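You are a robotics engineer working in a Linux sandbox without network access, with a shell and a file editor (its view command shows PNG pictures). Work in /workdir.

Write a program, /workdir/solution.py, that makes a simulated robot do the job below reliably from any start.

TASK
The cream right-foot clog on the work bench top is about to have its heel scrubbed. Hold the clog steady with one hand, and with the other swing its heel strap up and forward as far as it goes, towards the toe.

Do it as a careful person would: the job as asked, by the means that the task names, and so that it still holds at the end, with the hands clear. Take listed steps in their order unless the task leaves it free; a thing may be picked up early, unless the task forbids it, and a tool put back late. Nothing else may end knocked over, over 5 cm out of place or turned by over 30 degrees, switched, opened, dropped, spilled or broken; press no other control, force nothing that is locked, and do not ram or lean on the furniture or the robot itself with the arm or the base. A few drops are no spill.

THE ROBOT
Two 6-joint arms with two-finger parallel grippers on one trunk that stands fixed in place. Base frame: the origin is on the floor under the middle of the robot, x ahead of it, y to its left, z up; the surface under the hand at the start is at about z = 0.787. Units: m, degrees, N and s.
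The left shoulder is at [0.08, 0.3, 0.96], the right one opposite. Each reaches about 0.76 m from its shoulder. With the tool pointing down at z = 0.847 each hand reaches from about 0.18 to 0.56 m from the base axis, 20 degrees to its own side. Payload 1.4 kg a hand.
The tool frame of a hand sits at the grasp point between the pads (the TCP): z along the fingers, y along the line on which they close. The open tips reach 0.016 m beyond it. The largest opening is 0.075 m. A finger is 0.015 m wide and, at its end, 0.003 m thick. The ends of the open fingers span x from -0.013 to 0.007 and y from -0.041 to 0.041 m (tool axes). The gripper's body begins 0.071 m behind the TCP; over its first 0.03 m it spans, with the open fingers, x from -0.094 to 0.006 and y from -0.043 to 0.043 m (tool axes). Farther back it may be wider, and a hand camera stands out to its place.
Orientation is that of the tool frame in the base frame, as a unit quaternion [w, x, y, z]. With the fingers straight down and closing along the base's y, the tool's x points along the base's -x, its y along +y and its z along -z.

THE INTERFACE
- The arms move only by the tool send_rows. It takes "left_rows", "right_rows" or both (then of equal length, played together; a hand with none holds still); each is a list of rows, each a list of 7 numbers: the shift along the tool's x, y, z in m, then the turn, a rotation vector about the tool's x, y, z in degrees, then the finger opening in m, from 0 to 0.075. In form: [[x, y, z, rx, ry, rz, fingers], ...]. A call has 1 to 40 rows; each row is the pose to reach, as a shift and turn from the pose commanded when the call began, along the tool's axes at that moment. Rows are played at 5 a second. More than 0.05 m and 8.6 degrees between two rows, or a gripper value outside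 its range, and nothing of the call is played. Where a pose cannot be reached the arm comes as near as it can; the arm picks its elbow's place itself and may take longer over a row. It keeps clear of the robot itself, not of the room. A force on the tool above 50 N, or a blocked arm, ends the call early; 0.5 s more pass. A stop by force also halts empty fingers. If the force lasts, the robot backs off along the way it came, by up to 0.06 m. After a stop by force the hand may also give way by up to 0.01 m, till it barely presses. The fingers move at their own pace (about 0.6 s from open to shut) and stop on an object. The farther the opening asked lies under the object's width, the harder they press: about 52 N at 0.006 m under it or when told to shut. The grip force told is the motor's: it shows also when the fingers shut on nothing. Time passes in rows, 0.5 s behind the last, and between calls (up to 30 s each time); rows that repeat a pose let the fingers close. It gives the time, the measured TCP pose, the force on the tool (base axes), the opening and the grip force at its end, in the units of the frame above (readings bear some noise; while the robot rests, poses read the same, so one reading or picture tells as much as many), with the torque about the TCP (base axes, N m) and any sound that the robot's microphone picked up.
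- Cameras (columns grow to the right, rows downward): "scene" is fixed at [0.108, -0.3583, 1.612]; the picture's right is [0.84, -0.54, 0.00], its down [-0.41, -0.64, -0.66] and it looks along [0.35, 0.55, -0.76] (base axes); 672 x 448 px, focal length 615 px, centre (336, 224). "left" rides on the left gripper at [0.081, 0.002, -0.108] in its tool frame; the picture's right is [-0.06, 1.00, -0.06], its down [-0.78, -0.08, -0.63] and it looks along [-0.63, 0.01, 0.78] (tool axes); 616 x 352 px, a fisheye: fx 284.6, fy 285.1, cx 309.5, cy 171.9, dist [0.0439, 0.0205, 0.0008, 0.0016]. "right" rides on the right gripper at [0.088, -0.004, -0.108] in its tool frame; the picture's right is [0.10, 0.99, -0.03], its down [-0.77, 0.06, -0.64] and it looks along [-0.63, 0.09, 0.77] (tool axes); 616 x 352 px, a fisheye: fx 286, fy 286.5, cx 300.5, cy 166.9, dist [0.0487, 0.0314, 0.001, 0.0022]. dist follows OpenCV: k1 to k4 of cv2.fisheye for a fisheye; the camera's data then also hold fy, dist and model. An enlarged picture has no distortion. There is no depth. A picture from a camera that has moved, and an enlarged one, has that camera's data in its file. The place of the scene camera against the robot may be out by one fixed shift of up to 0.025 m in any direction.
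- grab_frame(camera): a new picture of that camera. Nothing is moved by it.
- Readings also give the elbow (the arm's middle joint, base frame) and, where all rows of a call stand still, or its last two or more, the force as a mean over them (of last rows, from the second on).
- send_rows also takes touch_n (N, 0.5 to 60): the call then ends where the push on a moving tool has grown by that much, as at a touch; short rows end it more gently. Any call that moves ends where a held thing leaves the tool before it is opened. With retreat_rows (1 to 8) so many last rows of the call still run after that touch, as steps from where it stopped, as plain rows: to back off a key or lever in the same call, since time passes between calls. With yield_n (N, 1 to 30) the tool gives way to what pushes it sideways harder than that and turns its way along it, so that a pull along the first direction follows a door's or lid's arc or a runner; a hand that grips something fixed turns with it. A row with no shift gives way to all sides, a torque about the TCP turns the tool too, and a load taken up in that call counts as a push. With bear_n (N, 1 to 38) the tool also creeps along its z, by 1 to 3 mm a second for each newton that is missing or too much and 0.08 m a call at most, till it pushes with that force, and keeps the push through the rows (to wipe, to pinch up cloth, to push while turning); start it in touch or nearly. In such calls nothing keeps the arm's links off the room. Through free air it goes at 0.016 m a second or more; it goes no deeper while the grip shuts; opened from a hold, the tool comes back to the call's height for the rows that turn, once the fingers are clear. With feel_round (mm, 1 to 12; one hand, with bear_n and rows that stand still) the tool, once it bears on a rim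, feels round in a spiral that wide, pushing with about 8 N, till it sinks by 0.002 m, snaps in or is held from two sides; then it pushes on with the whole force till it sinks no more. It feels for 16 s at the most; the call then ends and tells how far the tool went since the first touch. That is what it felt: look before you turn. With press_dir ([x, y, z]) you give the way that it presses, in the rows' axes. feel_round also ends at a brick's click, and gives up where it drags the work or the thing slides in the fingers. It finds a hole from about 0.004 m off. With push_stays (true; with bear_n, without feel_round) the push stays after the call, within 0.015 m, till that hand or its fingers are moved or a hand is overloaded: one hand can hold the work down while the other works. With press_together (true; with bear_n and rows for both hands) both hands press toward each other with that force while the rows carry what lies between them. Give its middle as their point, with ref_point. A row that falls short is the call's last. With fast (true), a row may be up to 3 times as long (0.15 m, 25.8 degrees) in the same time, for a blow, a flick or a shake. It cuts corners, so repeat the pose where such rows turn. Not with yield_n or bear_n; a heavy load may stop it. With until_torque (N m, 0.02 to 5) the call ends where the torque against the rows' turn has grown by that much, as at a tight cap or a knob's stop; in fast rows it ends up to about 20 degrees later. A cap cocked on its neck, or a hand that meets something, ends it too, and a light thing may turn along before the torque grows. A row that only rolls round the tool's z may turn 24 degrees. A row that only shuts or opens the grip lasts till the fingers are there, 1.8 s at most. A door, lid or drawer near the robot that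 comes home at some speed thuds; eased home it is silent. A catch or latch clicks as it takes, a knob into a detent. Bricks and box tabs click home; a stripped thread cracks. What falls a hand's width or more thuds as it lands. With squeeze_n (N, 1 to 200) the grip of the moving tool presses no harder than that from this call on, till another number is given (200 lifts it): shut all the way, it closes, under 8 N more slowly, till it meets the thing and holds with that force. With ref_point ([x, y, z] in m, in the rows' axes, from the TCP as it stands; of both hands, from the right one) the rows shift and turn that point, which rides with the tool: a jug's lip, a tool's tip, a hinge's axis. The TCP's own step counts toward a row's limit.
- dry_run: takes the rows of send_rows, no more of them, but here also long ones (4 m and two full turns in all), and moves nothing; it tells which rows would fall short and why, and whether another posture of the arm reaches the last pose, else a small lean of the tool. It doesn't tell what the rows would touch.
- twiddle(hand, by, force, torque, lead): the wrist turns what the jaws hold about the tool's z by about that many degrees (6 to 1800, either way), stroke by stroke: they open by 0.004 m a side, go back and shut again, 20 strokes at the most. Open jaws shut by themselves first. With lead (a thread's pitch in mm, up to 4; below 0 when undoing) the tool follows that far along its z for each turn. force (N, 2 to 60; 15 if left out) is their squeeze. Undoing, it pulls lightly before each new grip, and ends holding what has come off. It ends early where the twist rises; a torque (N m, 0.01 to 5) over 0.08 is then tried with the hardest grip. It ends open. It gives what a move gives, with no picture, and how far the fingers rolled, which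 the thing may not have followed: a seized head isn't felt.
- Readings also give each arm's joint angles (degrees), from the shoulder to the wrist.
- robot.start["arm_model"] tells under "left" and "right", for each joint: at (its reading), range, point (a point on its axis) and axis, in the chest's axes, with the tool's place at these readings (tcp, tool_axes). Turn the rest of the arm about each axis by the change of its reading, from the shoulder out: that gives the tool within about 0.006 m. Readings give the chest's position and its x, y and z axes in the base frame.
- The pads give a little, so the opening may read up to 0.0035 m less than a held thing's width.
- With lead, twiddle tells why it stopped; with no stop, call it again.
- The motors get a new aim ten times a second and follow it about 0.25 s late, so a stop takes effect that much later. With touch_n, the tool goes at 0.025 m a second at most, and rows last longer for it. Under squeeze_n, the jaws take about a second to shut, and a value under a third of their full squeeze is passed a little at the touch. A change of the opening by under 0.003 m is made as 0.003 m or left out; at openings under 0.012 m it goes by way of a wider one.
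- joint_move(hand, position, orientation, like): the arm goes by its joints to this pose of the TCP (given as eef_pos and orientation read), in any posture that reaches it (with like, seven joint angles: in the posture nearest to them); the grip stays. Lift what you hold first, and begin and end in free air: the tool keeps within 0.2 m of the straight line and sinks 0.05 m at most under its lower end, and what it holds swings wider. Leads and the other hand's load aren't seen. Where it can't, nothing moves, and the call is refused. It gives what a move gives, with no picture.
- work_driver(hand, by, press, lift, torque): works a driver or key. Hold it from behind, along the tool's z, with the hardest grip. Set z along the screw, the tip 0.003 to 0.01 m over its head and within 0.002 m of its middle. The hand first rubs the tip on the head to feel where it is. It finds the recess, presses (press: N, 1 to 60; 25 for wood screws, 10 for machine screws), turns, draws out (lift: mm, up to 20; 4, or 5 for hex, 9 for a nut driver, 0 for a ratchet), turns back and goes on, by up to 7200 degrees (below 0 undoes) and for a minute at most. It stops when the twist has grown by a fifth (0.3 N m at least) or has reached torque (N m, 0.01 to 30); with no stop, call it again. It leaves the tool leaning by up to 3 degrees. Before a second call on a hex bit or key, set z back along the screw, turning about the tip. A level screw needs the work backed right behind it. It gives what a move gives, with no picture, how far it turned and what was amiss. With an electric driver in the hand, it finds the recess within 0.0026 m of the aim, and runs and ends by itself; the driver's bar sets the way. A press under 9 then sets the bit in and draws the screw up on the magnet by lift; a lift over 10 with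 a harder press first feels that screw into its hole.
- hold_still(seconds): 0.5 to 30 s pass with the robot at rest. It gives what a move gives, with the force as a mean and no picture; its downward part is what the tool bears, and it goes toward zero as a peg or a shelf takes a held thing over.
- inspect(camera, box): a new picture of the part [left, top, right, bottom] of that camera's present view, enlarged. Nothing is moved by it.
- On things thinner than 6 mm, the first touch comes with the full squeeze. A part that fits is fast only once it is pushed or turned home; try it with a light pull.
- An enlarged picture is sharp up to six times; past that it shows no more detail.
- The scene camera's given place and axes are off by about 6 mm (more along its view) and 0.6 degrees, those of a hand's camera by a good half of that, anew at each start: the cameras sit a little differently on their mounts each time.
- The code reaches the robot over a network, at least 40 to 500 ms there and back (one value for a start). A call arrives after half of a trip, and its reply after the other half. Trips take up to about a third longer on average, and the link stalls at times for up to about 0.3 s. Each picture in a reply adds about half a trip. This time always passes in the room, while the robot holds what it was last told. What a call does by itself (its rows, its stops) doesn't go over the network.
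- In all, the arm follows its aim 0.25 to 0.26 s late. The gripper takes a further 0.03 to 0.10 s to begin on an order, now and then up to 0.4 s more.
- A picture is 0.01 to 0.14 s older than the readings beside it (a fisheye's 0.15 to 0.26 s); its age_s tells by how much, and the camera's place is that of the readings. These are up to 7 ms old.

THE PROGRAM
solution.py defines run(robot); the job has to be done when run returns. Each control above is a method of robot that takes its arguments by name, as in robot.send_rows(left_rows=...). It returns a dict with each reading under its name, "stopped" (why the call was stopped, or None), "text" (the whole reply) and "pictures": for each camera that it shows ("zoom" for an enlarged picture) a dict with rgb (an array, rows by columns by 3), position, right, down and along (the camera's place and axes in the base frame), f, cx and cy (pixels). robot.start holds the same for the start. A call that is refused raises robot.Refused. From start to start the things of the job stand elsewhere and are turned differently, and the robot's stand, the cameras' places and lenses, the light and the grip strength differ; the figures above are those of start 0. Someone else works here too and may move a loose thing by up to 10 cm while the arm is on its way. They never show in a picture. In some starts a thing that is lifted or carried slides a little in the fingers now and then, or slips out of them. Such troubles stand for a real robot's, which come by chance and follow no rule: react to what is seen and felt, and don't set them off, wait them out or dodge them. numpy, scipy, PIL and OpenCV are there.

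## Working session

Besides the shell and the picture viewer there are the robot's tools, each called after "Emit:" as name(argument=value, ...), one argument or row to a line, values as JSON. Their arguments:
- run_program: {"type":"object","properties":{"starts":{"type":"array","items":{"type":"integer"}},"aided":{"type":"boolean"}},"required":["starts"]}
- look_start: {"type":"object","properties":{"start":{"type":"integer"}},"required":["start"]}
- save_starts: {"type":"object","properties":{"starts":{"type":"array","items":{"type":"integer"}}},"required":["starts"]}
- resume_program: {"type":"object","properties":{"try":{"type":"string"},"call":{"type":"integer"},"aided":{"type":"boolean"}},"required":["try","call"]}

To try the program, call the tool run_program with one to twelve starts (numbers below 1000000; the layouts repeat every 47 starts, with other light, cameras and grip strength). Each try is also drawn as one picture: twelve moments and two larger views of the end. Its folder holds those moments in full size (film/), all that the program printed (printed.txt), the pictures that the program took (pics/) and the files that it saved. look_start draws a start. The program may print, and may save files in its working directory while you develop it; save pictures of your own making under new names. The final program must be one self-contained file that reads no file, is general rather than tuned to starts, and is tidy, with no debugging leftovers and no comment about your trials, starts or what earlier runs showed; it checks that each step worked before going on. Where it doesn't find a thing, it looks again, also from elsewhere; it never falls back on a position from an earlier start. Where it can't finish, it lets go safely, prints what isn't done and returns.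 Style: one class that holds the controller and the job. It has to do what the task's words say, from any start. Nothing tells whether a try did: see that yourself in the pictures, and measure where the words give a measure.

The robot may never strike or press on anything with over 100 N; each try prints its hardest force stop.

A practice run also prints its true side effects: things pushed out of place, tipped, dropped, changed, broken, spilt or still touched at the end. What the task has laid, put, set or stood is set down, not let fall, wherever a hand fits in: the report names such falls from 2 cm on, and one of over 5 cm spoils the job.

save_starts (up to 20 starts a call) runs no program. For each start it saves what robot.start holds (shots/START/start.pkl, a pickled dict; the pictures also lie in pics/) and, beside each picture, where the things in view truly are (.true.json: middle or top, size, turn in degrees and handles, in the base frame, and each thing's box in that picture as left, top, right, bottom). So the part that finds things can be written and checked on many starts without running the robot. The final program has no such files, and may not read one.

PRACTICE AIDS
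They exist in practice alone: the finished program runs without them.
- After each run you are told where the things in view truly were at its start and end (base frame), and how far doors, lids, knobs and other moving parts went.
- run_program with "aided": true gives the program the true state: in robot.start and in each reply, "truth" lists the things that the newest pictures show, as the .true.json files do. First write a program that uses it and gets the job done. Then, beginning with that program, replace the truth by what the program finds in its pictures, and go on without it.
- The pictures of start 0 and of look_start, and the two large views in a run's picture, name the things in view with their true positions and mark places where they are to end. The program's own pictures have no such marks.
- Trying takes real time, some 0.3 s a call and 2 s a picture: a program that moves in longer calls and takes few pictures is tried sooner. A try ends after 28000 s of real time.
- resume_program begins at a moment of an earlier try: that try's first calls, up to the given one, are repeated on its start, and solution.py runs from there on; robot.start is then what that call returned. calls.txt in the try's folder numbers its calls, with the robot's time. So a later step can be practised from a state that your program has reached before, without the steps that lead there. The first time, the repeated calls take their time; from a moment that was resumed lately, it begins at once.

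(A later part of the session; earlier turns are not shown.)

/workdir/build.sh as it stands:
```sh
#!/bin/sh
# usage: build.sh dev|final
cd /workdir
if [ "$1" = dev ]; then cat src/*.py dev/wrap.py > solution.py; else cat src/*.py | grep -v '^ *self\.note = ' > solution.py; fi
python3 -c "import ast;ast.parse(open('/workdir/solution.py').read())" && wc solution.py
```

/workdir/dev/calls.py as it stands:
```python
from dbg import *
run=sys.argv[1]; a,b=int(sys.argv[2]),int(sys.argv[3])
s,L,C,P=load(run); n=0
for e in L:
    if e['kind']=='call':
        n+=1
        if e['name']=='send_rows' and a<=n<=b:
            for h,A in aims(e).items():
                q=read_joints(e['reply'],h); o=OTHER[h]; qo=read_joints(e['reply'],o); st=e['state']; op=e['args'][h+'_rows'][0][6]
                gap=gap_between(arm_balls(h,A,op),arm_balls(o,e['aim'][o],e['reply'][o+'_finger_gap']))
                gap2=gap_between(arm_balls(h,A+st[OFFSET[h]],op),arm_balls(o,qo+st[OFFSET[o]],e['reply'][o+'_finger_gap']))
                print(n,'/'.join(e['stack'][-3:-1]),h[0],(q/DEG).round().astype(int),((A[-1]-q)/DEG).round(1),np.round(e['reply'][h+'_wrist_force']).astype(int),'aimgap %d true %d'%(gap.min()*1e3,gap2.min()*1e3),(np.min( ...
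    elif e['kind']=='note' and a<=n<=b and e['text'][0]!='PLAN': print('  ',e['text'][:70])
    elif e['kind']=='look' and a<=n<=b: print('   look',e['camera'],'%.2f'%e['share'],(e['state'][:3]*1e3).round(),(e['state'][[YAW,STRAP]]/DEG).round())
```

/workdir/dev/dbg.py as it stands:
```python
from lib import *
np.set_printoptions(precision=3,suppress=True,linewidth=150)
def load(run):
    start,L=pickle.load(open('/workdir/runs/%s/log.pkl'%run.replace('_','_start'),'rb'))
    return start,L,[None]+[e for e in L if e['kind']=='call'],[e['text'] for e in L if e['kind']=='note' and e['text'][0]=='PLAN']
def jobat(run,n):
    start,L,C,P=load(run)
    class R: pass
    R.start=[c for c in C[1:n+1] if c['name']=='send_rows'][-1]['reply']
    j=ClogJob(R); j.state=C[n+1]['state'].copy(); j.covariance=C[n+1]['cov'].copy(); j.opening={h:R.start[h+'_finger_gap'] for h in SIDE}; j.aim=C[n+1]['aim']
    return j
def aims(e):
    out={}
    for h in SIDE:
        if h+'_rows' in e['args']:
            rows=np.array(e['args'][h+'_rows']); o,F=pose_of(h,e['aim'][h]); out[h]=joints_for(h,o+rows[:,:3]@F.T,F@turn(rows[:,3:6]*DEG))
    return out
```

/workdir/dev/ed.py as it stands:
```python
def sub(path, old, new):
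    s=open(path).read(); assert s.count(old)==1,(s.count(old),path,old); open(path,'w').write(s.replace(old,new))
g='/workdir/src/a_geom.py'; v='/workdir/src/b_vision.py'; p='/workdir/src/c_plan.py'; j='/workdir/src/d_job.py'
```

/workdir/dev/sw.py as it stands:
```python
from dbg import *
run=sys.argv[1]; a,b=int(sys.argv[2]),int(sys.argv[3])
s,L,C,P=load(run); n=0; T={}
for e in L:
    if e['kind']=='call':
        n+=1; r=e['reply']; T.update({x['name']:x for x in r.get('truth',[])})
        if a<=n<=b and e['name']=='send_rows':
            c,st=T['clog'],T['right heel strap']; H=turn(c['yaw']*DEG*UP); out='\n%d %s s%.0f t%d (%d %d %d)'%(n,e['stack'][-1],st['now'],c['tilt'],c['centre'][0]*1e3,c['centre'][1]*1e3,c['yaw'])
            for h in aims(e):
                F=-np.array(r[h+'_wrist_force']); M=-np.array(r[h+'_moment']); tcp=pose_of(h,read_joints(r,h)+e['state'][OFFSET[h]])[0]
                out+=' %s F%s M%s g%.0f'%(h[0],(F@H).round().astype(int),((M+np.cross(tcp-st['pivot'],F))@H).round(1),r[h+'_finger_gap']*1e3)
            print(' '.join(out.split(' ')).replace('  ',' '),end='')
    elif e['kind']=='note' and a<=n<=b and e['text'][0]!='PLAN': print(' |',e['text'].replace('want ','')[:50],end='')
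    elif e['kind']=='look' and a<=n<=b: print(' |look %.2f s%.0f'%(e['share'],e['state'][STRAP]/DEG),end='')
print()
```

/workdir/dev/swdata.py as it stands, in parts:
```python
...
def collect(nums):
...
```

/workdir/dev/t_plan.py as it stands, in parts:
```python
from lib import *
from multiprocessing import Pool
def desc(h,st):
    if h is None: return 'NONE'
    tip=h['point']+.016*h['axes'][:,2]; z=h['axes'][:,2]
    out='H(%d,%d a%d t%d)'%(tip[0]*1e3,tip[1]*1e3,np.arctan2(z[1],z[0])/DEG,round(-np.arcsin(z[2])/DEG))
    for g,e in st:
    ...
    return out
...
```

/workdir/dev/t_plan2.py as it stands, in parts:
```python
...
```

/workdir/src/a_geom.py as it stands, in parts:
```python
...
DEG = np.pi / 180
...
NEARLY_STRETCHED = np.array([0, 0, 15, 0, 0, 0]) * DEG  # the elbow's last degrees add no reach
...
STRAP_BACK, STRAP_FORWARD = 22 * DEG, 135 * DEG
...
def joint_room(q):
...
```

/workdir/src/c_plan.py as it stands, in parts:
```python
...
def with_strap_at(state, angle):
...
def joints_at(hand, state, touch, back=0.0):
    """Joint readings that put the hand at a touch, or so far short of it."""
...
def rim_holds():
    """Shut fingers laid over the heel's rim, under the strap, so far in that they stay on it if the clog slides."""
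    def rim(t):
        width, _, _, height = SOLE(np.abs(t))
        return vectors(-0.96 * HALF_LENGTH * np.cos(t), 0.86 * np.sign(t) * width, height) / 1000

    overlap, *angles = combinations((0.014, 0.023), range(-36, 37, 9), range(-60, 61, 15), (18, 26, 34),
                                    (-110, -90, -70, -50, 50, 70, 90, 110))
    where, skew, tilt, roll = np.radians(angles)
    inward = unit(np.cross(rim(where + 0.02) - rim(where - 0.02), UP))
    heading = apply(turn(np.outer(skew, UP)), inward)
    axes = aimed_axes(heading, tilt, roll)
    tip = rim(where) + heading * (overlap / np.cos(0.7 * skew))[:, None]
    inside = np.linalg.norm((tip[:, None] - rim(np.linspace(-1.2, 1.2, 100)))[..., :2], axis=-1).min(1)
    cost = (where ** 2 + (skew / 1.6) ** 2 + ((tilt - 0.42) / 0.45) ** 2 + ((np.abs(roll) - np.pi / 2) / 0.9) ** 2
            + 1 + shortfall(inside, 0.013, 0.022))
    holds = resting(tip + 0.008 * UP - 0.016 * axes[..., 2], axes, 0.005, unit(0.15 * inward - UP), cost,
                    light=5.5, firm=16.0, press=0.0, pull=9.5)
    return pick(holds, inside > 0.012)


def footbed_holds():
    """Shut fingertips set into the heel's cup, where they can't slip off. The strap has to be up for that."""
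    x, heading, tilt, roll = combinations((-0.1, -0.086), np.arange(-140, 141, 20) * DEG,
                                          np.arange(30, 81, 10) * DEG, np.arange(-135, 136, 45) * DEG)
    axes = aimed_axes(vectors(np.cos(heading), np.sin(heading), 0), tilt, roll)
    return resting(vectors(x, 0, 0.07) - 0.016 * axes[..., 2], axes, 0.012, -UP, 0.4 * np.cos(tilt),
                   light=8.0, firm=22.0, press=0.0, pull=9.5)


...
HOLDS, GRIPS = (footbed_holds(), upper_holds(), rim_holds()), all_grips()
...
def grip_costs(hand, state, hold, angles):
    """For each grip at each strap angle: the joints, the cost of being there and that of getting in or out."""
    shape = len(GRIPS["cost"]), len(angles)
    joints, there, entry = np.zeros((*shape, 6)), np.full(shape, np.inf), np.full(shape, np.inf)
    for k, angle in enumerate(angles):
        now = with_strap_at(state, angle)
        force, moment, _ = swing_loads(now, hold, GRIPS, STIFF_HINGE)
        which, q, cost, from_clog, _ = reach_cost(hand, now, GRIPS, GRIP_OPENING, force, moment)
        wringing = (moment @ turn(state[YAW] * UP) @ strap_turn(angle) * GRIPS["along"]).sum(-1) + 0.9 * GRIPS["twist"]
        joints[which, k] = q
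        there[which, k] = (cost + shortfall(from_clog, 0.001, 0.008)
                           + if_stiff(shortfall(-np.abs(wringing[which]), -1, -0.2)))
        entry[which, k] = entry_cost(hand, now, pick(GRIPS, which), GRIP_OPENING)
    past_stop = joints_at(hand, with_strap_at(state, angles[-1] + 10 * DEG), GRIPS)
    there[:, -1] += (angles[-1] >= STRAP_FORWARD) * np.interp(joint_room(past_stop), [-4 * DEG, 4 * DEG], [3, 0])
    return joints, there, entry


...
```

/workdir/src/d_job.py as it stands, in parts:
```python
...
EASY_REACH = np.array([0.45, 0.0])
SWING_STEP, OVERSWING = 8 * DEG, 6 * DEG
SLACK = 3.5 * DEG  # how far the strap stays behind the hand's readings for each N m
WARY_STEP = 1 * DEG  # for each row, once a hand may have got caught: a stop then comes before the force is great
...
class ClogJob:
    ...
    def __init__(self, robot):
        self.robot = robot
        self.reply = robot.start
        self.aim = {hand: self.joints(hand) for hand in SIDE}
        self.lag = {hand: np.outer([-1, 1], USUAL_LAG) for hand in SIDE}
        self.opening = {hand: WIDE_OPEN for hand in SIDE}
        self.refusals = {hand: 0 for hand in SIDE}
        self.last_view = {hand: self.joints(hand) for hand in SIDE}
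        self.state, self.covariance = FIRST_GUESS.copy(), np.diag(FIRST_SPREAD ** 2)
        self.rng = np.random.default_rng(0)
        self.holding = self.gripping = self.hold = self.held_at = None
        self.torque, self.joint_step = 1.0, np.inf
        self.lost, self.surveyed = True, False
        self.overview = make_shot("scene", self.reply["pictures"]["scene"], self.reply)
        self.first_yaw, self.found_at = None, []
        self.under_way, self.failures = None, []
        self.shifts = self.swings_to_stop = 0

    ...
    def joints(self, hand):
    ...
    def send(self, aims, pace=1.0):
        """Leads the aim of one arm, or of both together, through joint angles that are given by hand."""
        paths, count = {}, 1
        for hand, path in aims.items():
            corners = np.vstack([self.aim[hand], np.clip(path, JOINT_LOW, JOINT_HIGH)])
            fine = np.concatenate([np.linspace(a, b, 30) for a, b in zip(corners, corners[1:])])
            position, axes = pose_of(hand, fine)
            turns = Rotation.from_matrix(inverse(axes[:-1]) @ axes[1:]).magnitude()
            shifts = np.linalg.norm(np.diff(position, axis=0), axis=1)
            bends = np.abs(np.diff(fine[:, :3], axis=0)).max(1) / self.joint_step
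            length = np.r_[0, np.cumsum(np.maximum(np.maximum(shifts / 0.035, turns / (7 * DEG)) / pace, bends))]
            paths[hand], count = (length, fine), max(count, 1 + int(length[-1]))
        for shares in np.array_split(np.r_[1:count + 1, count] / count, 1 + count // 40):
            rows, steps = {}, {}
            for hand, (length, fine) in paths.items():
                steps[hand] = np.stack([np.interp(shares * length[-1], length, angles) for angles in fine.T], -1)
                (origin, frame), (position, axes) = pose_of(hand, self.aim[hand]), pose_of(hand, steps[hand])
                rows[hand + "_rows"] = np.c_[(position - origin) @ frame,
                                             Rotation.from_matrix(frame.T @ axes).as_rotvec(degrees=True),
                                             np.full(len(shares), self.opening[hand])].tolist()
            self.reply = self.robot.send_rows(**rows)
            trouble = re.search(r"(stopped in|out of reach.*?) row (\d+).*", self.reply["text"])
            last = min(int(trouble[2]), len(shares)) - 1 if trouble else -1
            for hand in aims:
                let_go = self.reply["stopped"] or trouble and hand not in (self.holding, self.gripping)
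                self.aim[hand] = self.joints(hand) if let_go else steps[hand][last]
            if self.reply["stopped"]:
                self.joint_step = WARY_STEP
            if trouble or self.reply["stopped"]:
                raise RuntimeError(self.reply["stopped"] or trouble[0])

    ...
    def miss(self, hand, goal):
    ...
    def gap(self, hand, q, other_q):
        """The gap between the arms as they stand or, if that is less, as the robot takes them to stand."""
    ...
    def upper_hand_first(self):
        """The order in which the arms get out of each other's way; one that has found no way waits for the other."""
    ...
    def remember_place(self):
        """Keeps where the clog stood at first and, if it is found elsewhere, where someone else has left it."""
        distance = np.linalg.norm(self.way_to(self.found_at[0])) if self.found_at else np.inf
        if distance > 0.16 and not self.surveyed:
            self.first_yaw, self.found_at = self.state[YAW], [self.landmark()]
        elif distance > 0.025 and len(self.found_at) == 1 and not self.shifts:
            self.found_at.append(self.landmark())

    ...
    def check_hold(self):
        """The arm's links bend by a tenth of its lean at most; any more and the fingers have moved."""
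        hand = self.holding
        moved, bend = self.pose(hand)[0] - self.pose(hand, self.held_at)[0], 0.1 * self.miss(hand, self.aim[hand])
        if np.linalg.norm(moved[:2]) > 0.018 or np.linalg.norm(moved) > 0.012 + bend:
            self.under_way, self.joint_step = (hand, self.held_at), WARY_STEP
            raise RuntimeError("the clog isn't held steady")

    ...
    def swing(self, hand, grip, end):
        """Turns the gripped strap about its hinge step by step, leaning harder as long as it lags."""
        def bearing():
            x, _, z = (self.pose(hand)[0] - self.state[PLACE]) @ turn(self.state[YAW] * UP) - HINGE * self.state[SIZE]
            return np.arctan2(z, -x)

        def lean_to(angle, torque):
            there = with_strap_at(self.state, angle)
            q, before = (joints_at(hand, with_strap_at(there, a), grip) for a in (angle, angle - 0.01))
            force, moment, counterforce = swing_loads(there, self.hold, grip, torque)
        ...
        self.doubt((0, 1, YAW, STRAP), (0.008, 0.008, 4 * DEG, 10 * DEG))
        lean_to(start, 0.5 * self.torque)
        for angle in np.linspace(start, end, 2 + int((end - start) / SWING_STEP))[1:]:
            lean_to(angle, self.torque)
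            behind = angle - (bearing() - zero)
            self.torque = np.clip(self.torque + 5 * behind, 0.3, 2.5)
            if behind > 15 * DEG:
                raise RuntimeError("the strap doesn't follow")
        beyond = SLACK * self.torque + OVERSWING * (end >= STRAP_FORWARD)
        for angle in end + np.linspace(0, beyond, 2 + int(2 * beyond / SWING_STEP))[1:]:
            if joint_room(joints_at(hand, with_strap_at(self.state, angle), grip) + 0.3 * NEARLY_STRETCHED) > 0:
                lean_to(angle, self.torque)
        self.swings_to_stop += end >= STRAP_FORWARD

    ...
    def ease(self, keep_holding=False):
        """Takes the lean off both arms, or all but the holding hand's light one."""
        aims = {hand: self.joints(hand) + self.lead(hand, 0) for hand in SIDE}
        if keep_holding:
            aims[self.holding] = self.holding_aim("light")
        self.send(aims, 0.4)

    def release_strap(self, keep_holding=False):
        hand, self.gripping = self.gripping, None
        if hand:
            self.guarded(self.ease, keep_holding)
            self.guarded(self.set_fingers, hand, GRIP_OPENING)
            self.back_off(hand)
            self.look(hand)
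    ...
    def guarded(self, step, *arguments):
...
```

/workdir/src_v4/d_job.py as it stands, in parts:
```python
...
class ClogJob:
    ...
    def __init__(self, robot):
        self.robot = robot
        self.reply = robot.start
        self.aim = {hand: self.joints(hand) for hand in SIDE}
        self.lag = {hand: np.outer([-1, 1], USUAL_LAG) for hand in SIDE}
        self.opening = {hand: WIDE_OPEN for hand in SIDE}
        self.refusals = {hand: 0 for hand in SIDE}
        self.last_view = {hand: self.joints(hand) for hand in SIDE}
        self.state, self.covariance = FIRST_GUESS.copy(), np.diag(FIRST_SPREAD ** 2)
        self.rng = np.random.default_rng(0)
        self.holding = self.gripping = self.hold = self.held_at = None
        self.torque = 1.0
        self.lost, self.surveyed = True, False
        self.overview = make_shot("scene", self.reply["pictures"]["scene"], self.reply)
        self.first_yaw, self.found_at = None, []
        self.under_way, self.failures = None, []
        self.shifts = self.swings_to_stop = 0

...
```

```bash
cd /workdir/dev && export OMP_NUM_THREADS=1 OPENBLAS_NUM_THREADS=1 && python3 sw.py 043_2013 113 133 | cut -c1-150; python3 calls.py 043_2013 120 132 | cut -c1-140 | grep -v -e want -e SETB
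```

```text
113 set_fingers s112 t1 (550 -147 158) r F[-2 -1 -2] M[-0.1 -0.1 -0. ] g19
114 swing s112 t1 (550 -147 158) l F[ -5  2 -23] M[0.1 1.9 0.2] g0 r F[ 4 1 -8] M[-0.3 1.1 -0. ] g19 | 113 now 114 torque 1.2 holder 4
115 swing s118 t3 (550 -146 160) l F[ -5 -1 -22] M[ 0.2 1.7 -0.2] g0 r F[ 3 0 -9] M[-0.3 1.9 0.2] g19 | 120 now 121 torque 2.5 holder 3
116 swing s125 t3 (550 -146 160) l F[ -7  1 -23] M[0. 1.8 0.1] g0 r F[ 5 0 -8] M[-0.2 1.8 0.2] g19 | 128 now 128 torque 2.4 holder 2
117 swing s132 t3 (550 -145 160) l F[ -6 -1 -23] M[ 0.1 1.8 -0.1] g0 r F[ 4 -1 -8] M[0.1 1.7 0.1] g19 | 135 now 135 torque 2.4 holder 3
118 swing s135 t3 (550 -145 160) l F[ -6  0 -22] M[ 0.1 1.6 -0.1] g0 r F[ 2 -2 -12] M[-0.3 1.9 0.1] g19 | 139 now 138 torque 2.4 holder 3
119 swing s135 t3 (551 -142 163) l F[ -5 -1 -22] M[ 0.2 1.7 -0.2] g0 r F[ 1 -1 -15] M[-0.2 2.  0.2] g19 | 142 now 138 torque 2.4 holder 4
120 swing s135 t4 (552 -137 168) l F[ -7  3 -22] M[0.1 1.6 0.1] g0 r F[ 1  1 -14] M[-0.1 1.9 0.3] g20 | 146 now 138 torque 2.4 holder 3
121 swing s135 t5 (552 -133 172) l F[ -7  2 -25] M[0. 2. 0.2] g0 r F[ 3  1 -14] M[0.2 1.9 0.3] g20 | 150 now 138 torque 2.4 holder 3
122 ease s135 t5 (553 -132 172) l F[ -6  1 -24] M[0.1 1.9 0. ] g0 r F[ 0  1 -12] M[0.2 1.6 0.2] g20 | SETBACK out of reach, approached as far as the a
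123 set_fingers s135 t0 (556 -133 172) r F[ 3 -1 -8] M[-0.  0.7 -0.2] g41
124 move s135 t2 (521 -200 133) r F[ 4 15 10] M[-0.7 -1.1 1.8] g42 |look 0.00 s129
126 ease s135 t2 (521 -200 133) l F[ -1 -4 -15] M[ 0.2 1. -0.5] g0 r F[ 0 10 2] M[-0.5 -0.7 1.7] g42 | SETBACK out of reach, approached as far as the 
127 move s135 t2 (521 -200 133) l F[ -1 -4 -14] M[ 0.2 0.9 -0.4] g0 | SETBACK out of reach, approached as far as the arm
128 move s135 t2 (521 -200 133) r F[0 9 2] M[-0.5 -0.7 1.6] g42
129 move s135 t2 (521 -201 133) r F[-1 12 4] M[-0.6 -1.1 1.9] g42 | SETBACK out of reach, approached as far as the arm
130 move s135 t1 (548 -174 160) r F[0 0 0] M[-0.  0.  0.2] g42 |look 0.96 s134
132 move s135 t0 (584 32 -161) l F[ 3 -2 0] M[ 0.2 0.2 -0.2] g0 |look 0.10 s134 | SETBACK the clog isn't seen where it was
120 guarded/attempt l [-58  70  69   0  39  94] [  1.1   9.1   4.2  12.6 -15.9  -2.4] [-6  4 22] aimgap 19 true 55 [-91  62  58]
120 guarded/attempt r [  5  43 123 -34  26  95] [ 0.6  4.2  2.3  6.2 -5.9 -8.3] [ 1  0 14] aimgap 5 true -26 [17 -3 55]
121 guarded/attempt l [-58  70  70   0  40  94] [  1.2   9.1   4.1  12.6 -16.   -2.3] [-6  3 25] aimgap 6 true 52 [-91  63  58]
121 guarded/attempt r [  6  44 125 -40  25  95] [ 0.4  4.3  2.4  7.7 -5.3 -9. ] [ 3  1 14] aimgap -5 true -34 [12 -2 59]
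122 release_strap/guarded l [-58  70  70   1  40  94] [ 0.4  3.6  1.5  6.  -6.3 -0.9] [-6  1 24] aimgap -31 true 10 [-81  -5  57]
122 release_strap/guarded r [  6  44 126 -41  24  95] [-0.1  0.1 -0.7  1.   0.3 -0.2] [ 0  0 12] aimgap 3 true -28 [20 -4 -4]
123 release_strap/guarded r [  6  44 125 -42  24  89] [ 0.  -0.5  0.5  1.2  0.9  5.3] [ 2 -1  8] aimgap 42 true -4 [50  0  0]
124 release_strap/back_off r [  2  33 137 -37  16  78] [-1.9 -3.1  1.7 -2.5 11.8  6.9] [ 14   8 -10] aimgap 44 true -34 [48 -2  0]
   look right 0.00 [ 553. -145.  691.] [157. 129.]
126 release_clog/guarded l [-60  70  68  -1  36  94] [ 0.1  0.2  0.3  0.1 -0.3  0.1] [-4 -2 15] aimgap -34 true -33 [-71  -5  34]
126 release_clog/guarded r [  2  33 137 -37  16  78] [-0.7 -0.5  0.1 -1.3  1.5  1. ] [ 7  7 -2] aimgap 34 true -35 [61 38 25]
127 release_clog/back_off l [-60  70  68  -1  36  94] [ -4.9 -16.7  16.5   2.5   3.3  -4.8] [-4 -2 14] aimgap -27 true -29 [47 16 16]
128 survey/travel r [  2  33 137 -37  16  78] [ -3.2  12.4 -82.9 111.7   7.7 -87.5] [ 7  6 -2] aimgap -1 true -5 [58 41 28]
129 survey/travel r [  2  33 137 -37  16  78] [-0.7 -0.5  0.2 -1.   0.9  1. ] [ 8  9 -4] aimgap -18 true -20 [61 39 26]
130 survey/travel r [-14  49  67  73  37 -22] [-0.8 -6.5  5.3 -8.4  1.5  3.3] [0 0 0] aimgap -10 true -30 [63 44 30]
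   look right 0.96 [ 544. -157.  690.] [158. 134.]
132 survey/travel l [-23  58  63  50 -31 -21] [ -2.9 -23.1  25.8 -26.6  -2.5  -6.7] [ 4 -1  0] aimgap 83 true 79 [30  3 -3]
```

View /workdir/runs/043_start2013/film.png

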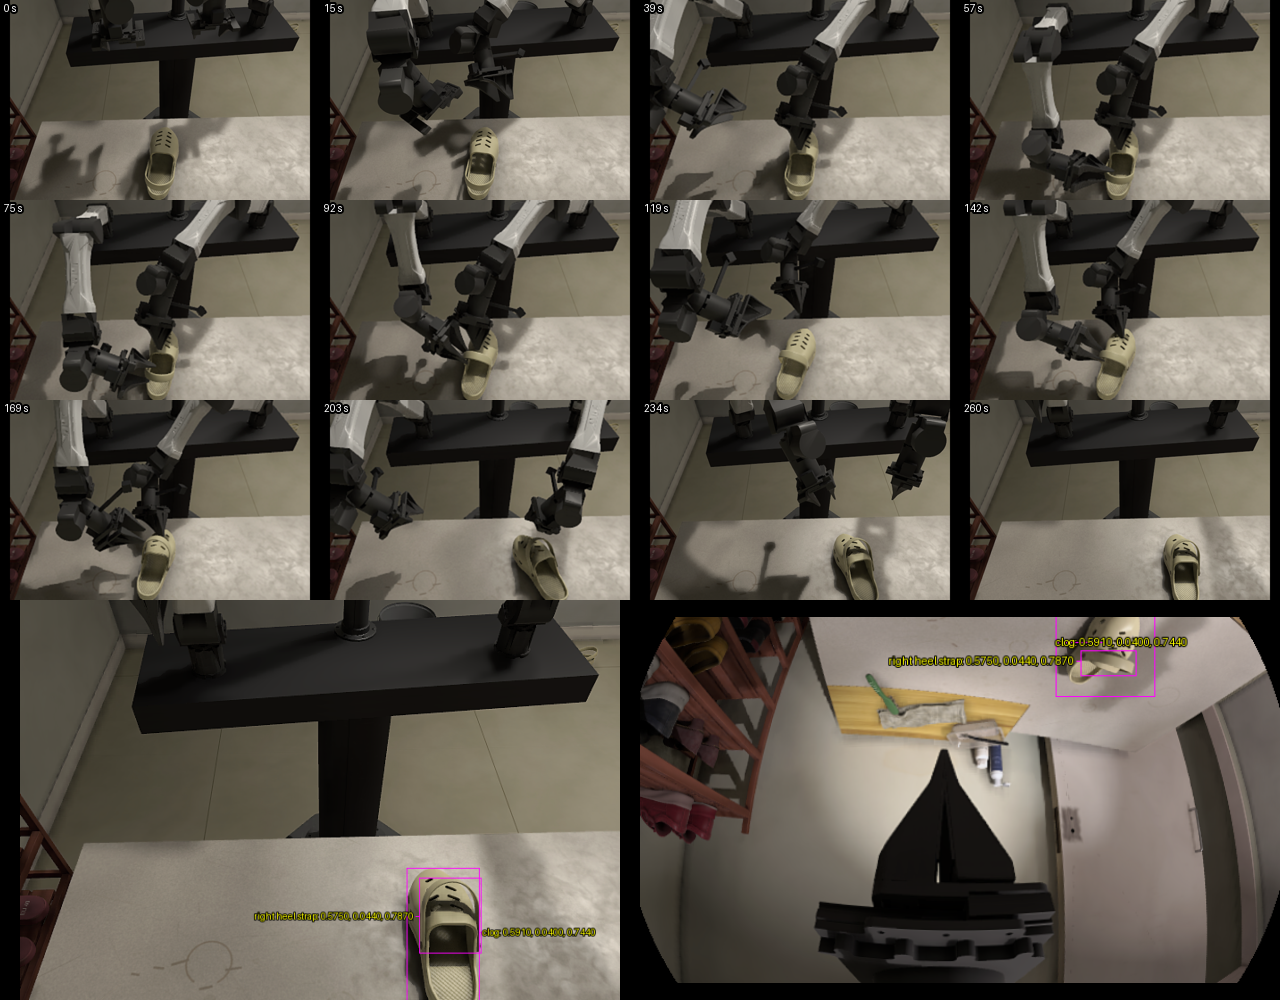

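```bash
cd /workdir/dev && export OMP_NUM_THREADS=1 OPENBLAS_NUM_THREADS=1
cat > laststeps.py <<'E'
from swdata import *
for s in collect(sys.argv[1:]):
    if s['end']>130*DEG:
        X=[x for x in s['steps'][1:] if x.get('want',0)>=134]
        if X: print(s['run'],'T%.1f'%X[0]['tq'],' '.join('%d:%d/%d t%dy%d F%d|'%(x['want'],x['now'],x['strap']['now'],x['clog']['tilt'],x['clog']['yaw']-X[0]['clog']['yaw'],np.linalg.norm(x['F'][s['hand']])) for x in X))
E
python3 laststeps.py 043; python3 sw.py 043_2007 43 50 | cut -c1-160;  python3 sw.py 043_2012 70 75 | cut -c1-160; python3 sw.py 043_102 135 152 | cut -c1-130
```

```text
043_102 T1.7 135:140/135 t1y0 F9| 139:139/135 t1y0 F9| 142:139/135 t1y0 F8| 146:140/135 t1y0 F10|
043_2007 T1.2 135:132/124 t0y0 F11| 139:137/129 t0y0 F13| 142:140/132 t0y0 F12| 146:142/135 t0y0 F17|
043_2012 T2.5 135:135/132 t0y0 F8| 139:138/135 t0y0 F8| 142:138/135 t0y-1 F10| 146:139/135 t0y-2 F11| 150:139/135 t0y-2 F12|
043_2013 T2.4 135:135/132 t3y0 F9| 139:138/135 t3y0 F11| 142:138/135 t3y3 F15| 146:138/135 t4y8 F14| 150:138/135 t5y12 F14|
043_2024 T1.5 135:134/130 t0y0 F7| 139:139/134 t0y0 F7| 143:140/135 t0y0 F9| 146:140/135 t0y0 F10|
043_2026 T1.6 135:136/132 t0y0 F13| 139:139/135 t0y0 F13| 143:139/135 t0y0 F13| 146:140/135 t0y-1 F12|
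043_2047 T0.6 135:135/132 t2y0 F10| 138:138/135 t2y-1 F20| 141:138/135 t1y-1 F12| 143:138/135 t1y-1 F5|
043_2048 T0.4 135:135/132 t1y0 F7| 139:138/135 t0y1 F12| 142:139/135 t0y1 F17|
043_2049 T0.3 135:135/132 t3y0 F8| 139:138/135 t3y0 F9| 142:139/135 t3y-1 F9|
043_2050 T0.3 135:135/134 t2y0 F1| 139:136/135 t0y0 F5| 142:136/135 t0y0 F8|

43 move s22 t0 (577 -117 3) l F[ 1 -1 -2] M[-0. -0. 0.] g42 | miss 1
44 set_fingers s22 t0 (577 -117 3) l F[ 0 -1 0] M[-0.3 -0.2 0. ] g20
45 swing s22 t0 (577 -117 3) l F[4 2 0] M[-0.1 0.4 0. ] g20 r F[ -7 -2 -22] M[ 0.1 0.5 -0.1] g0 | 22 now 22 torque 0.5 holder 13
46 swing s22 t1 (577 -116 2) l F[6 1 4] M[-0.2 1.9 -0. ] g21 r F[ -7 -1 -23] M[ 0.1 0.4 -0. ] g0 | 29 now 25 torque 1.0 holder 12
47 swing s24 t2 (579 -116 2) l F[8 2 3] M[-0.5 2.2 0.1] g21 r F[ -4  0 -22] M[ 0.  0.6 -0. ] g0 | 36 now 30 torque 1.4 holder 9
48 swing s34 t1 (578 -116 2) l F[9 1 1] M[-0.5 2.3 0. ] g22 r F[ -7  0 -24] M[ 0.1 0.4 -0. ] g0 | 44 now 37 torque 2.0 holder 16
49 swing s44 t0 (577 -117 3) l F[ 5 2 -2] M[-0.6 2.  0.5] g22 r F[ -3  0 -22] M[ 0.1 0.6 -0. ] g0 | 51 now 43 torque 2.5 holder 20 | SETBACK the clog isn't held
50 ease s44 t1 (577 -117 4) l F[0 0 0] M[-0.2 0.2 0.1] g20 r F[-3 0 -2] M[ 0.1 -0.2 0. ] g0

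70 move s81 t0 (551 -66 -149) r F[-7 0 0] M[ 0. -0.5 -0.2] g42 |look 0.92 s79
72 move s81 t0 (551 -66 -149) r F[-2 -1 -1] M[ 0.1 -0.2 -0. ] g42 | miss 2
73 set_fingers s81 t4 (556 -71 -145) r F[ 0 -1 0] M[ 0.1 -0.2 -0. ] g20
74 swing s81 t3 (554 -71 -146) l F[ -4  2 -18] M[ 0.3 -1.4 -0.1] g0 r F[7 2 1] M[0.1 0.6 0. ] g20 | 79 now 79 torque 1.2 holder 12
75 swing s84 t1 (553 -72 -146) l F[-10  3 -19] M[ 0.2 -1.5 -0.2] g0 r F[12 0 2] M[ 0.1 1.7 -0.2] g20 | 86 now 84 torque 2.5 holder 11

135 swing s110 t2 (656 161 116) l F[ -7  0 -24] M[ 0.1 1.7 -0.2] g0 r F[ 5 -3 -14] M[0.2 2. 0.1] g20 | 123 now 117 torque 2.5 hold
136 swing s113 t3 (658 161 117) l F[ -7  1 -24] M[-0.1 1.5 0.1] g0 r F[ 4 -6 -14] M[ 0.3 2. -0.1] g20 | 126 now 120 torque 2.5 hol
137 swing s116 t2 (660 161 119) l F[ -6  7 -22] M[-0.1 1.2 0.7] g0 r F[ 3 -4 -15] M[0.1 1.9 0.1] g20 | 129 now 123 torque 2.5 hold
138 ease s116 t3 (667 162 126) l F[-1 5 -7] M[-0.1 0.5 0.4] g0 r F[-2 9 4] M[-0.6 0.  0.7] g19
139 set_fingers s116 t0 (668 160 126) r F[0 2 0] M[0. 0. 0.2] g42
140 move s116 t0 (668 160 126) r F[-1 8 5] M[-0.1 -0.4 0.5] g42 |look 0.82 s114
142 move s116 t0 (668 160 126) r F[ 0 -7 -6] M[-0.4 0.1 -0.3] g42 |look 0.51 s113
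144 move s116 t0 (668 160 126) r F[ 0 -5 -1] M[ 0.3 0. -0.1] g42 |look 0.60 s113
146 move s116 t0 (668 160 126) r F[ 0 -6 -5] M[ 0.1 0.2 -0.2] g42 |look 0.61 s113
148 move s116 t0 (670 160 128) r F[ 0 -8 -4] M[ 0.4 0.2 -0.4] g42 |look 0.62 s113
150 move s116 t0 (670 160 128) r F[ 0 -4 -1] M[ 0.3 -0. -0.1] g42 | miss 2
151 set_fingers s116 t0 (670 160 128) r F[ 0 -1 -1] M[ 0.1 0. -0. ] g0 | SETBACK the strap isn't between the fingers
152 ease s116 t0 (670 160 128) l F[2 5 2] M[-0.2 -0.2 0.5] g0 r F[0 1 0] M[-0. -0.1 0.1] g0
```

```bash
cd /workdir/dev && export OMP_NUM_THREADS=1 OPENBLAS_NUM_THREADS=1 && python3 - <<'E'
from ed import *
sub(j,'''        beyond = SLACK * self.torque + OVERSWING * (end >= STRAP_FORWARD)
        for angle in end + np.linspace(0, beyond, 2 + int(2 * beyond / SWING_STEP))[1:]:
            if joint_room(joints_at(hand, with_strap_at(self.state, angle), grip) + 0.3 * NEARLY_STRETCHED) > 0:
                lean_to(angle, self.torque)
''','''        for angle in end + np.arange(FEELING_STEP, SLACK * self.torque + OVERSWING[end >= STRAP_FORWARD], FEELING_STEP):
            q, before = joints_at(hand, with_strap_at(self.state, angle), grip), bearing()
            if joint_room(q + 0.3 * NEARLY_STRETCHED) > 0 and self.gap(hand, q, self.held_at) > 0:
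                lean_to(angle, self.torque)
            if bearing() - before < 0.35 * FEELING_STEP:
                break
''')
sub(j,"for angle in end + np.arange(FEELING_STEP, SLACK * self.torque + OVERSWING[end >= STRAP_FORWARD], FEELING_STEP):",
 "beyond = SLACK * self.torque + OVERSWING * (end >= STRAP_FORWARD)\n        for angle in end + np.arange(FEELING_STEP, beyond, FEELING_STEP):")
sub(j,"SWING_STEP, OVERSWING = 8 * DEG, 6 * DEG","SWING_STEP, FEELING_STEP, OVERSWING = 8 * DEG, 3.5 * DEG, 10 * DEG")
sub(j,'"""Turns the gripped strap about its hinge step by step, leaning harder as long as it lags."""','"""Turns the gripped strap about its hinge, leaning harder as long as it lags, and then feels for its stop."""')
sub(p,'''    past_stop = joints_at(hand, with_strap_at(state, angles[-1] + 10 * DEG), GRIPS)
    there[:, -1] += (angles[-1] >= STRAP_FORWARD) * np.interp(joint_room(past_stop), [-4 * DEG, 4 * DEG], [3, 0])
''','''    if angles[-1] >= STRAP_FORWARD:
        joints[:, -1] = joints_at(hand, with_strap_at(state, STRAP_FORWARD + 6 * DEG), GRIPS)
        there[:, -1] += np.interp(joint_room(joints[:, -1]), [-2 * DEG, 6 * DEG], [3, 0])
''')
sub(p,"light=5.5, firm=16.0, press=0.0","light=5.5, firm=16.0, press=0.33")
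sub(p,"light=8.0, firm=22.0, press=0.0","light=8.0, firm=22.0, press=0.15")
# wary flag
sub(j,"self.torque, self.joint_step = 1.0, np.inf","self.torque = 1.0")
sub(j,"self.lost, self.surveyed = True, False","self.lost, self.surveyed, self.wary = True, False, False")
sub(j,"bends = np.abs(np.diff(fine[:, :3], axis=0)).max(1) / self.joint_step","bends = self.wary * np.abs(np.diff(fine[:, :3], axis=0)).max(1) / WARY_STEP")
sub(j,"self.under_way, self.joint_step = (hand, self.held_at), WARY_STEP","self.under_way, self.wary = (hand, self.held_at), True")
sub(j,'''            if self.reply["stopped"]:
                self.joint_step = WARY_STEP
''','''            self.wary |= bool(self.reply["stopped"])
''')
sub(j,'''        paths, count = {}, 1
''','''        paths, count = {}, 1
        leaning = [self.holding, self.gripping, *(hand for hand in aims if self.miss(hand, self.aim[hand]) > 0.025)]
''')
sub(j,"trouble and hand not in (self.holding, self.gripping)","trouble and hand not in leaning")
sub(j,"elif distance > 0.025 and len(self.found_at) == 1 and not self.shifts:","elif 0.025 < distance < 0.12 and len(self.found_at) == 1 and not (self.shifts or self.wary):")
sub(j,'''        self.send(aims, 0.4)

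    def release_strap''','''        try:
            self.send(aims, 0.4)
        except RuntimeError:
            self.wary = True
            for hand in self.upper_hand_first():
                self.guarded(self.send, {hand: aims[hand]}, 0.4)

    def release_strap''')
E
python3 t_plan2.py bed2;  python3 - <<'E'
import pickle
A,B=[pickle.load(open('/tmp/%s.pkl'%n,'rb')) for n in ('bed','bed2')]
for n,(a,b) in enumerate(zip(A,B)):
    if b[1]=='rim' or b[0]-a[0]>.8 or n>46 and b[1]=='up': print(n,'%.1f %.1f'%(a[0],b[0]),b[1],b[2])
E
```

```text
cost [ 3.   3.6  5.1  6.3 11. ] (array(['rim', 'up'], dtype='<U3'), array([ 7, 40])) time [ 5.9148984  12.82970047]
cost [1.1 1.3 3.  3.7 4.8] (array(['bed', 'rim', 'up'], dtype='<U3'), array([40,  3,  4])) time [1.55300474 7.22610617]
1 11.5 11.0 rim lH(-113,0 a35 t18) 64:(y-43 p82 w30) 135:(y-29 p64 w10)
6 3.4 3.4 rim lH(-112,0 a0 t26) 135:(y-35 p89 w0)
20 2.6 3.4 rim rH(-111,-4 a20 t18) 135:(y28 p-69 w0)
21 9.6 6.4 rim rH(-111,-4 a20 t18) 93:(y35 p-64 w0) 121:(y34 p-85 w20) 135:(y33 p-98 w30)
27 3.9 3.7 rim lH(-111,4 a-20 t18) 135:(y-29 p74 w0)
28 2.5 3.4 rim rH(-103,0 a0 t18) 50:(y37 p-87 w0) 135:(y28 p-69 w10)
30 9.1 9.9 up rH(4,0 a180 t35) 66:(y-42 p94 w30) 80:(y-43 p82 w10)
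42 5.3 3.9 rim rH(-103,0 a0 t18) 78:(y37 p-87 w10) 135:(y27 p-89 w10)
48 7.8 3.9 rim lH(-113,0 a35 t18) 135:(y-29 p64 w10)
55 5.4 3.8 rim rH(-99,3 a-57 t18) 135:(y27 p-79 w10)
60 4.2 4.2 up lH(44,0 a180 t20) 135:(y27 p-79 w10)
63 3.9 3.9 up lH(51,0 a140 t20) 135:(y29 p-49 w10)
66 3.6 3.2 rim lH(-106,2 a55 t18) 135:(y-29 p64 w0)
77 4.0 4.8 up rH(44,0 a160 t20) 94:(y-41 p73 w10) 121:(y-39 p63 w0) 135:(y-34 p59 w20)
81 3.1 3.1 up lH(51,0 a140 t20) 135:(y30 p-39 w10)
```

```bash
cd /workdir && ./build.sh dev && awk 'length>120' src/*.py | grep -v self.note; rm -rf runs/0[0-2]*
```

```text
 1343  8684 70380 solution.py
```

Emit:
run_program(
  starts=[2012,102,2013,2051,2052,2053,2054,2055,2056,2057],
  aided=true,
)

```text
start 2012: the program ran to its end; ended at 206 s after 115 calls; force stops 0; side effects: none; picture: runs/044_start2012/film.png
truly, at the start (base frame, m): clog middle [0.55, -0.067, 0.706], turned -150.0 degrees; right heel strap middle [0.615, -0.027, 0.732], turned to 22.0 degrees (shut 8.0, open 135.0)
truly, at the end (base frame, m): clog middle [0.551, -0.075, 0.706], turned -150.0 degrees; right heel strap middle [0.535, -0.082, 0.751], turned to 135.0 degrees (shut 8.0, open 135.0)
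truly, parts that move: right heel strap turns from 8 (shut) to 135 (open) degrees: 22 at the start, 22 to 135 on the way, 135 at the end; brush drawer slides from 0 (shut) to 331 (open) mm: 60.3 at the start, 60.3 to 60.3 on the way, 60.3 at the end
The heel strap is right forward.

start 102: the program ran to its end; ended at 159 s after 99 calls; force stops 0; side effects: none; picture: runs/044_start102/film.png
truly, at the start (base frame, m): clog middle [0.665, 0.152, 0.693], turned 99.0 degrees; right heel strap middle [0.678, 0.08, 0.718], turned to 22.0 degrees (shut 8.0, open 135.0)
truly, at the end (base frame, m): clog middle [0.664, 0.149, 0.693], turned 101.0 degrees; right heel strap middle [0.663, 0.165, 0.737], turned to 135.0 degrees (shut 8.0, open 135.0)
truly, parts that move: right heel strap turns from 8 (shut) to 135 (open) degrees: 22 at the start, 22 to 135 on the way, 135 at the end; polish drawer slides from 0 (shut) to 313 (open) mm: 0 at the start, 0 to 0 on the way, 0 at the end; brush drawer slides from 0 (shut) to 313 (open) mm: 0 at the start, 0 to 0 on the way, 0 at the end; flip lid turns from 0 (shut) to 175 (open) degrees: 172 at the start, 172 to 172 on the way, 172 at the end
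The heel strap is right forward.

start 2013: the program ran to its end; ended at 200 s after 130 calls; force stops 0; side effects: none; picture: runs/044_start2013/film.png
truly, at the start (base frame, m): clog middle [0.545, -0.131, 0.744], turned 166.0 degrees; right heel strap middle [0.617, -0.147, 0.769], turned to 22.0 degrees (shut 8.0, open 135.0)
truly, at the end (base frame, m): clog middle [0.549, -0.143, 0.744], turned 162.0 degrees; right heel strap middle [0.534, -0.136, 0.787], turned to 135.0 degrees (shut 8.0, open 135.0)
truly, parts that move: right heel strap turns from 8 (shut) to 135 (open) degrees: 22 at the start, 22 to 135 on the way, 135 at the end; polish drawer slides from 0 (shut) to 316 (open) mm: 0 at the start, 0 to 0 on the way, 0 at the end; brush drawer slides from 0 (shut) to 316 (open) mm: 44.4 at the start, 44.4 to 44.4 on the way, 44.4 at the end
The heel strap is right forward.

start 2051: the program ran to its end; ended at 222 s after 136 calls; force stops 0; side effects: none; picture: runs/044_start2051/film.png
truly, at the start (base frame, m): clog middle [0.574, 0.123, 0.852], turned -171.0 degrees; right heel strap middle [0.655, 0.138, 0.88], turned to 22.0 degrees (shut 8.0, open 135.0); brush drawer middle [0.567, 0.318, 0.681], slid to 0.0273 (shut 0.0, open 0.354)
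truly, at the end (base frame, m): clog middle [0.508, 0.075, 0.852], turned -168.0 degrees; right heel strap middle [0.489, 0.073, 0.901], turned to 135.0 degrees (shut 8.0, open 135.0)
truly, parts that move: right heel strap turns from 8 (shut) to 135 (open) degrees: 22 at the start, 22 to 135 on the way, 135 at the end; brush drawer slides from 0 (shut) to 354 (open) mm: 27.3 at the start, 27.3 to 27.3 on the way, 27.3 at the end
Setback: the clog isn't seen where it was
The heel strap is right forward.

start 2052: the program ran to its end; ended at 162 s after 97 calls; force stops 0; side effects: none; picture: runs/044_start2052/film.png
truly, at the start (base frame, m): clog middle [0.493, 0.037, 0.765], turned 60.0 degrees; right heel strap middle [0.454, -0.036, 0.793], turned to 22.0 degrees (shut 8.0, open 135.0)
truly, at the end (base frame, m): clog middle [0.495, 0.036, 0.765], turned 62.0 degrees; right heel strap middle [0.506, 0.052, 0.814], turned to 135.0 degrees (shut 8.0, open 135.0)
truly, parts that move: right heel strap turns from 8 (shut) to 135 (open) degrees: 22 at the start, 22 to 135 on the way, 135 at the end
The heel strap is right forward.

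start 2053: the program ran to its end; ended at 281 s after 159 calls; force stops 0; side effects: none; picture: runs/044_start2053/film.png
truly, at the start (base frame, m): clog middle [0.514, -0.332, 0.801], turned 24.0 degrees; right heel strap middle [0.444, -0.365, 0.828], turned to 22.0 degrees (shut 8.0, open 135.0); brush drawer middle [0.499, 0.326, 0.641], slid to 0.0 (shut 0.0, open 0.33)
truly, at the end (base frame, m): clog middle [0.518, -0.34, 0.801], turned 14.0 degrees; right heel strap middle [0.536, -0.337, 0.847], turned to 135.0 degrees (shut 8.0, open 135.0)
truly, parts that move: right heel strap turns from 8 (shut) to 135 (open) degrees: 22 at the start, 22 to 135 on the way, 135 at the end; brush drawer slides from 0 (shut) to 330 (open) mm: 0 at the start, 0 to 0 on the way, 0 at the end; polish drawer slides from 0 (shut) to 330 (open) mm: 0 at the start, 0 to 0 on the way, 0 at the end
Setback: the clog isn't seen where it was
Setback: out of reach, approached as far as the arm can: row 4 (row 4: the arm would meet the other arm; short by 0.014 m and 0.0 degrees)
The heel strap is right forward.

start 2054: the program ran to its end; ended at 143 s after 91 calls; force stops 0; side effects: none; picture: runs/044_start2054/film.png
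truly, at the start (base frame, m): clog middle [0.509, -0.135, 0.746], turned 0.0 degrees; right heel strap middle [0.426, -0.137, 0.775], turned to 22.0 degrees (shut 8.0, open 135.0); polish drawer middle [0.518, -0.24, 0.589], slid to 0.0 (shut 0.0, open 0.358)
truly, at the end (base frame, m): clog middle [0.51, -0.137, 0.746], turned -1.0 degrees; right heel strap middle [0.528, -0.139, 0.796], turned to 134.1 degrees (shut 8.0, open 135.0)
truly, parts that move: right heel strap turns from 8 (shut) to 135 (open) degrees: 22 at the start, 22 to 134.1 on the way, 134.1 at the end; polish drawer slides from 0 (shut) to 358 (open) mm: 0 at the start, 0 to 0 on the way, 0 at the end; brush drawer slides from 0 (shut) to 358 (open) mm: 66.7 at the start, 66.7 to 66.7 on the way, 66.7 at the end
The heel strap is right forward.

start 2055: the program ran to its end; ended at 185 s after 113 calls; force stops 0; side effects: none; picture: runs/044_start2055/film.png
truly, at the start (base frame, m): clog middle [0.409, -0.228, 0.788], turned 110.0 degrees; right heel strap middle [0.439, -0.305, 0.817], turned to 22.0 degrees (shut 8.0, open 135.0)
truly, at the end (base frame, m): clog middle [0.408, -0.231, 0.788], turned 108.0 degrees; right heel strap middle [0.404, -0.213, 0.838], turned to 135.0 degrees (shut 8.0, open 135.0)
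truly, parts that move: right heel strap turns from 8 (shut) to 135 (open) degrees: 22 at the start, 22 to 135 on the way, 135 at the end; polish drawer slides from 0 (shut) to 358 (open) mm: 0 at the start, 0 to 0 on the way, 0 at the end
Setback: the left hand doesn't get to its place
The heel strap is right forward.

start 2056: the program ran to its end; ended at 191 s after 99 calls; force stops 0; side effects: none; picture: runs/044_start2056/film.png
truly, at the start (base frame, m): clog middle [0.608, -0.032, 0.77], turned -68.0 degrees; right heel strap middle [0.575, 0.043, 0.798], turned to 22.0 degrees (shut 8.0, open 135.0)
truly, at the end (base frame, m): clog middle [0.61, -0.028, 0.77], turned -68.0 degrees; right heel strap middle [0.615, -0.046, 0.819], turned to 135.0 degrees (shut 8.0, open 135.0)
truly, parts that move: right heel strap turns from 8 (shut) to 135 (open) degrees: 22 at the start, 21.1 to 135 on the way, 135 at the end
Setback: the clog isn't seen where it was
Setback: the clog isn't seen where it was
The heel strap is right forward.

start 2057: the program ran to its end; ended at 148 s after 87 calls; force stops 0; side effects: none; picture: runs/044_start2057/film.png
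truly, at the start (base frame, m): clog middle [0.603, 0.154, 0.757], turned 42.0 degrees; right heel strap middle [0.548, 0.102, 0.783], turned to 22.0 degrees (shut 8.0, open 135.0)
truly, at the end (base frame, m): clog middle [0.646, 0.183, 0.757], turned 45.0 degrees; right heel strap middle [0.659, 0.193, 0.802], turned to 135.0 degrees (shut 8.0, open 135.0)
truly, parts that move: right heel strap turns from 8 (shut) to 135 (open) degrees: 22 at the start, 20.8 to 135 on the way, 135 at the end; brush drawer slides from 0 (shut) to 324 (open) mm: 0 at the start, 0 to 0 on the way, 0 at the end; polish drawer slides from 0 (shut) to 324 (open) mm: 0 at the start, 0 to 0 on the way, 0 at the end
Setback: the clog isn't seen where it was
The heel strap is right forward.
```

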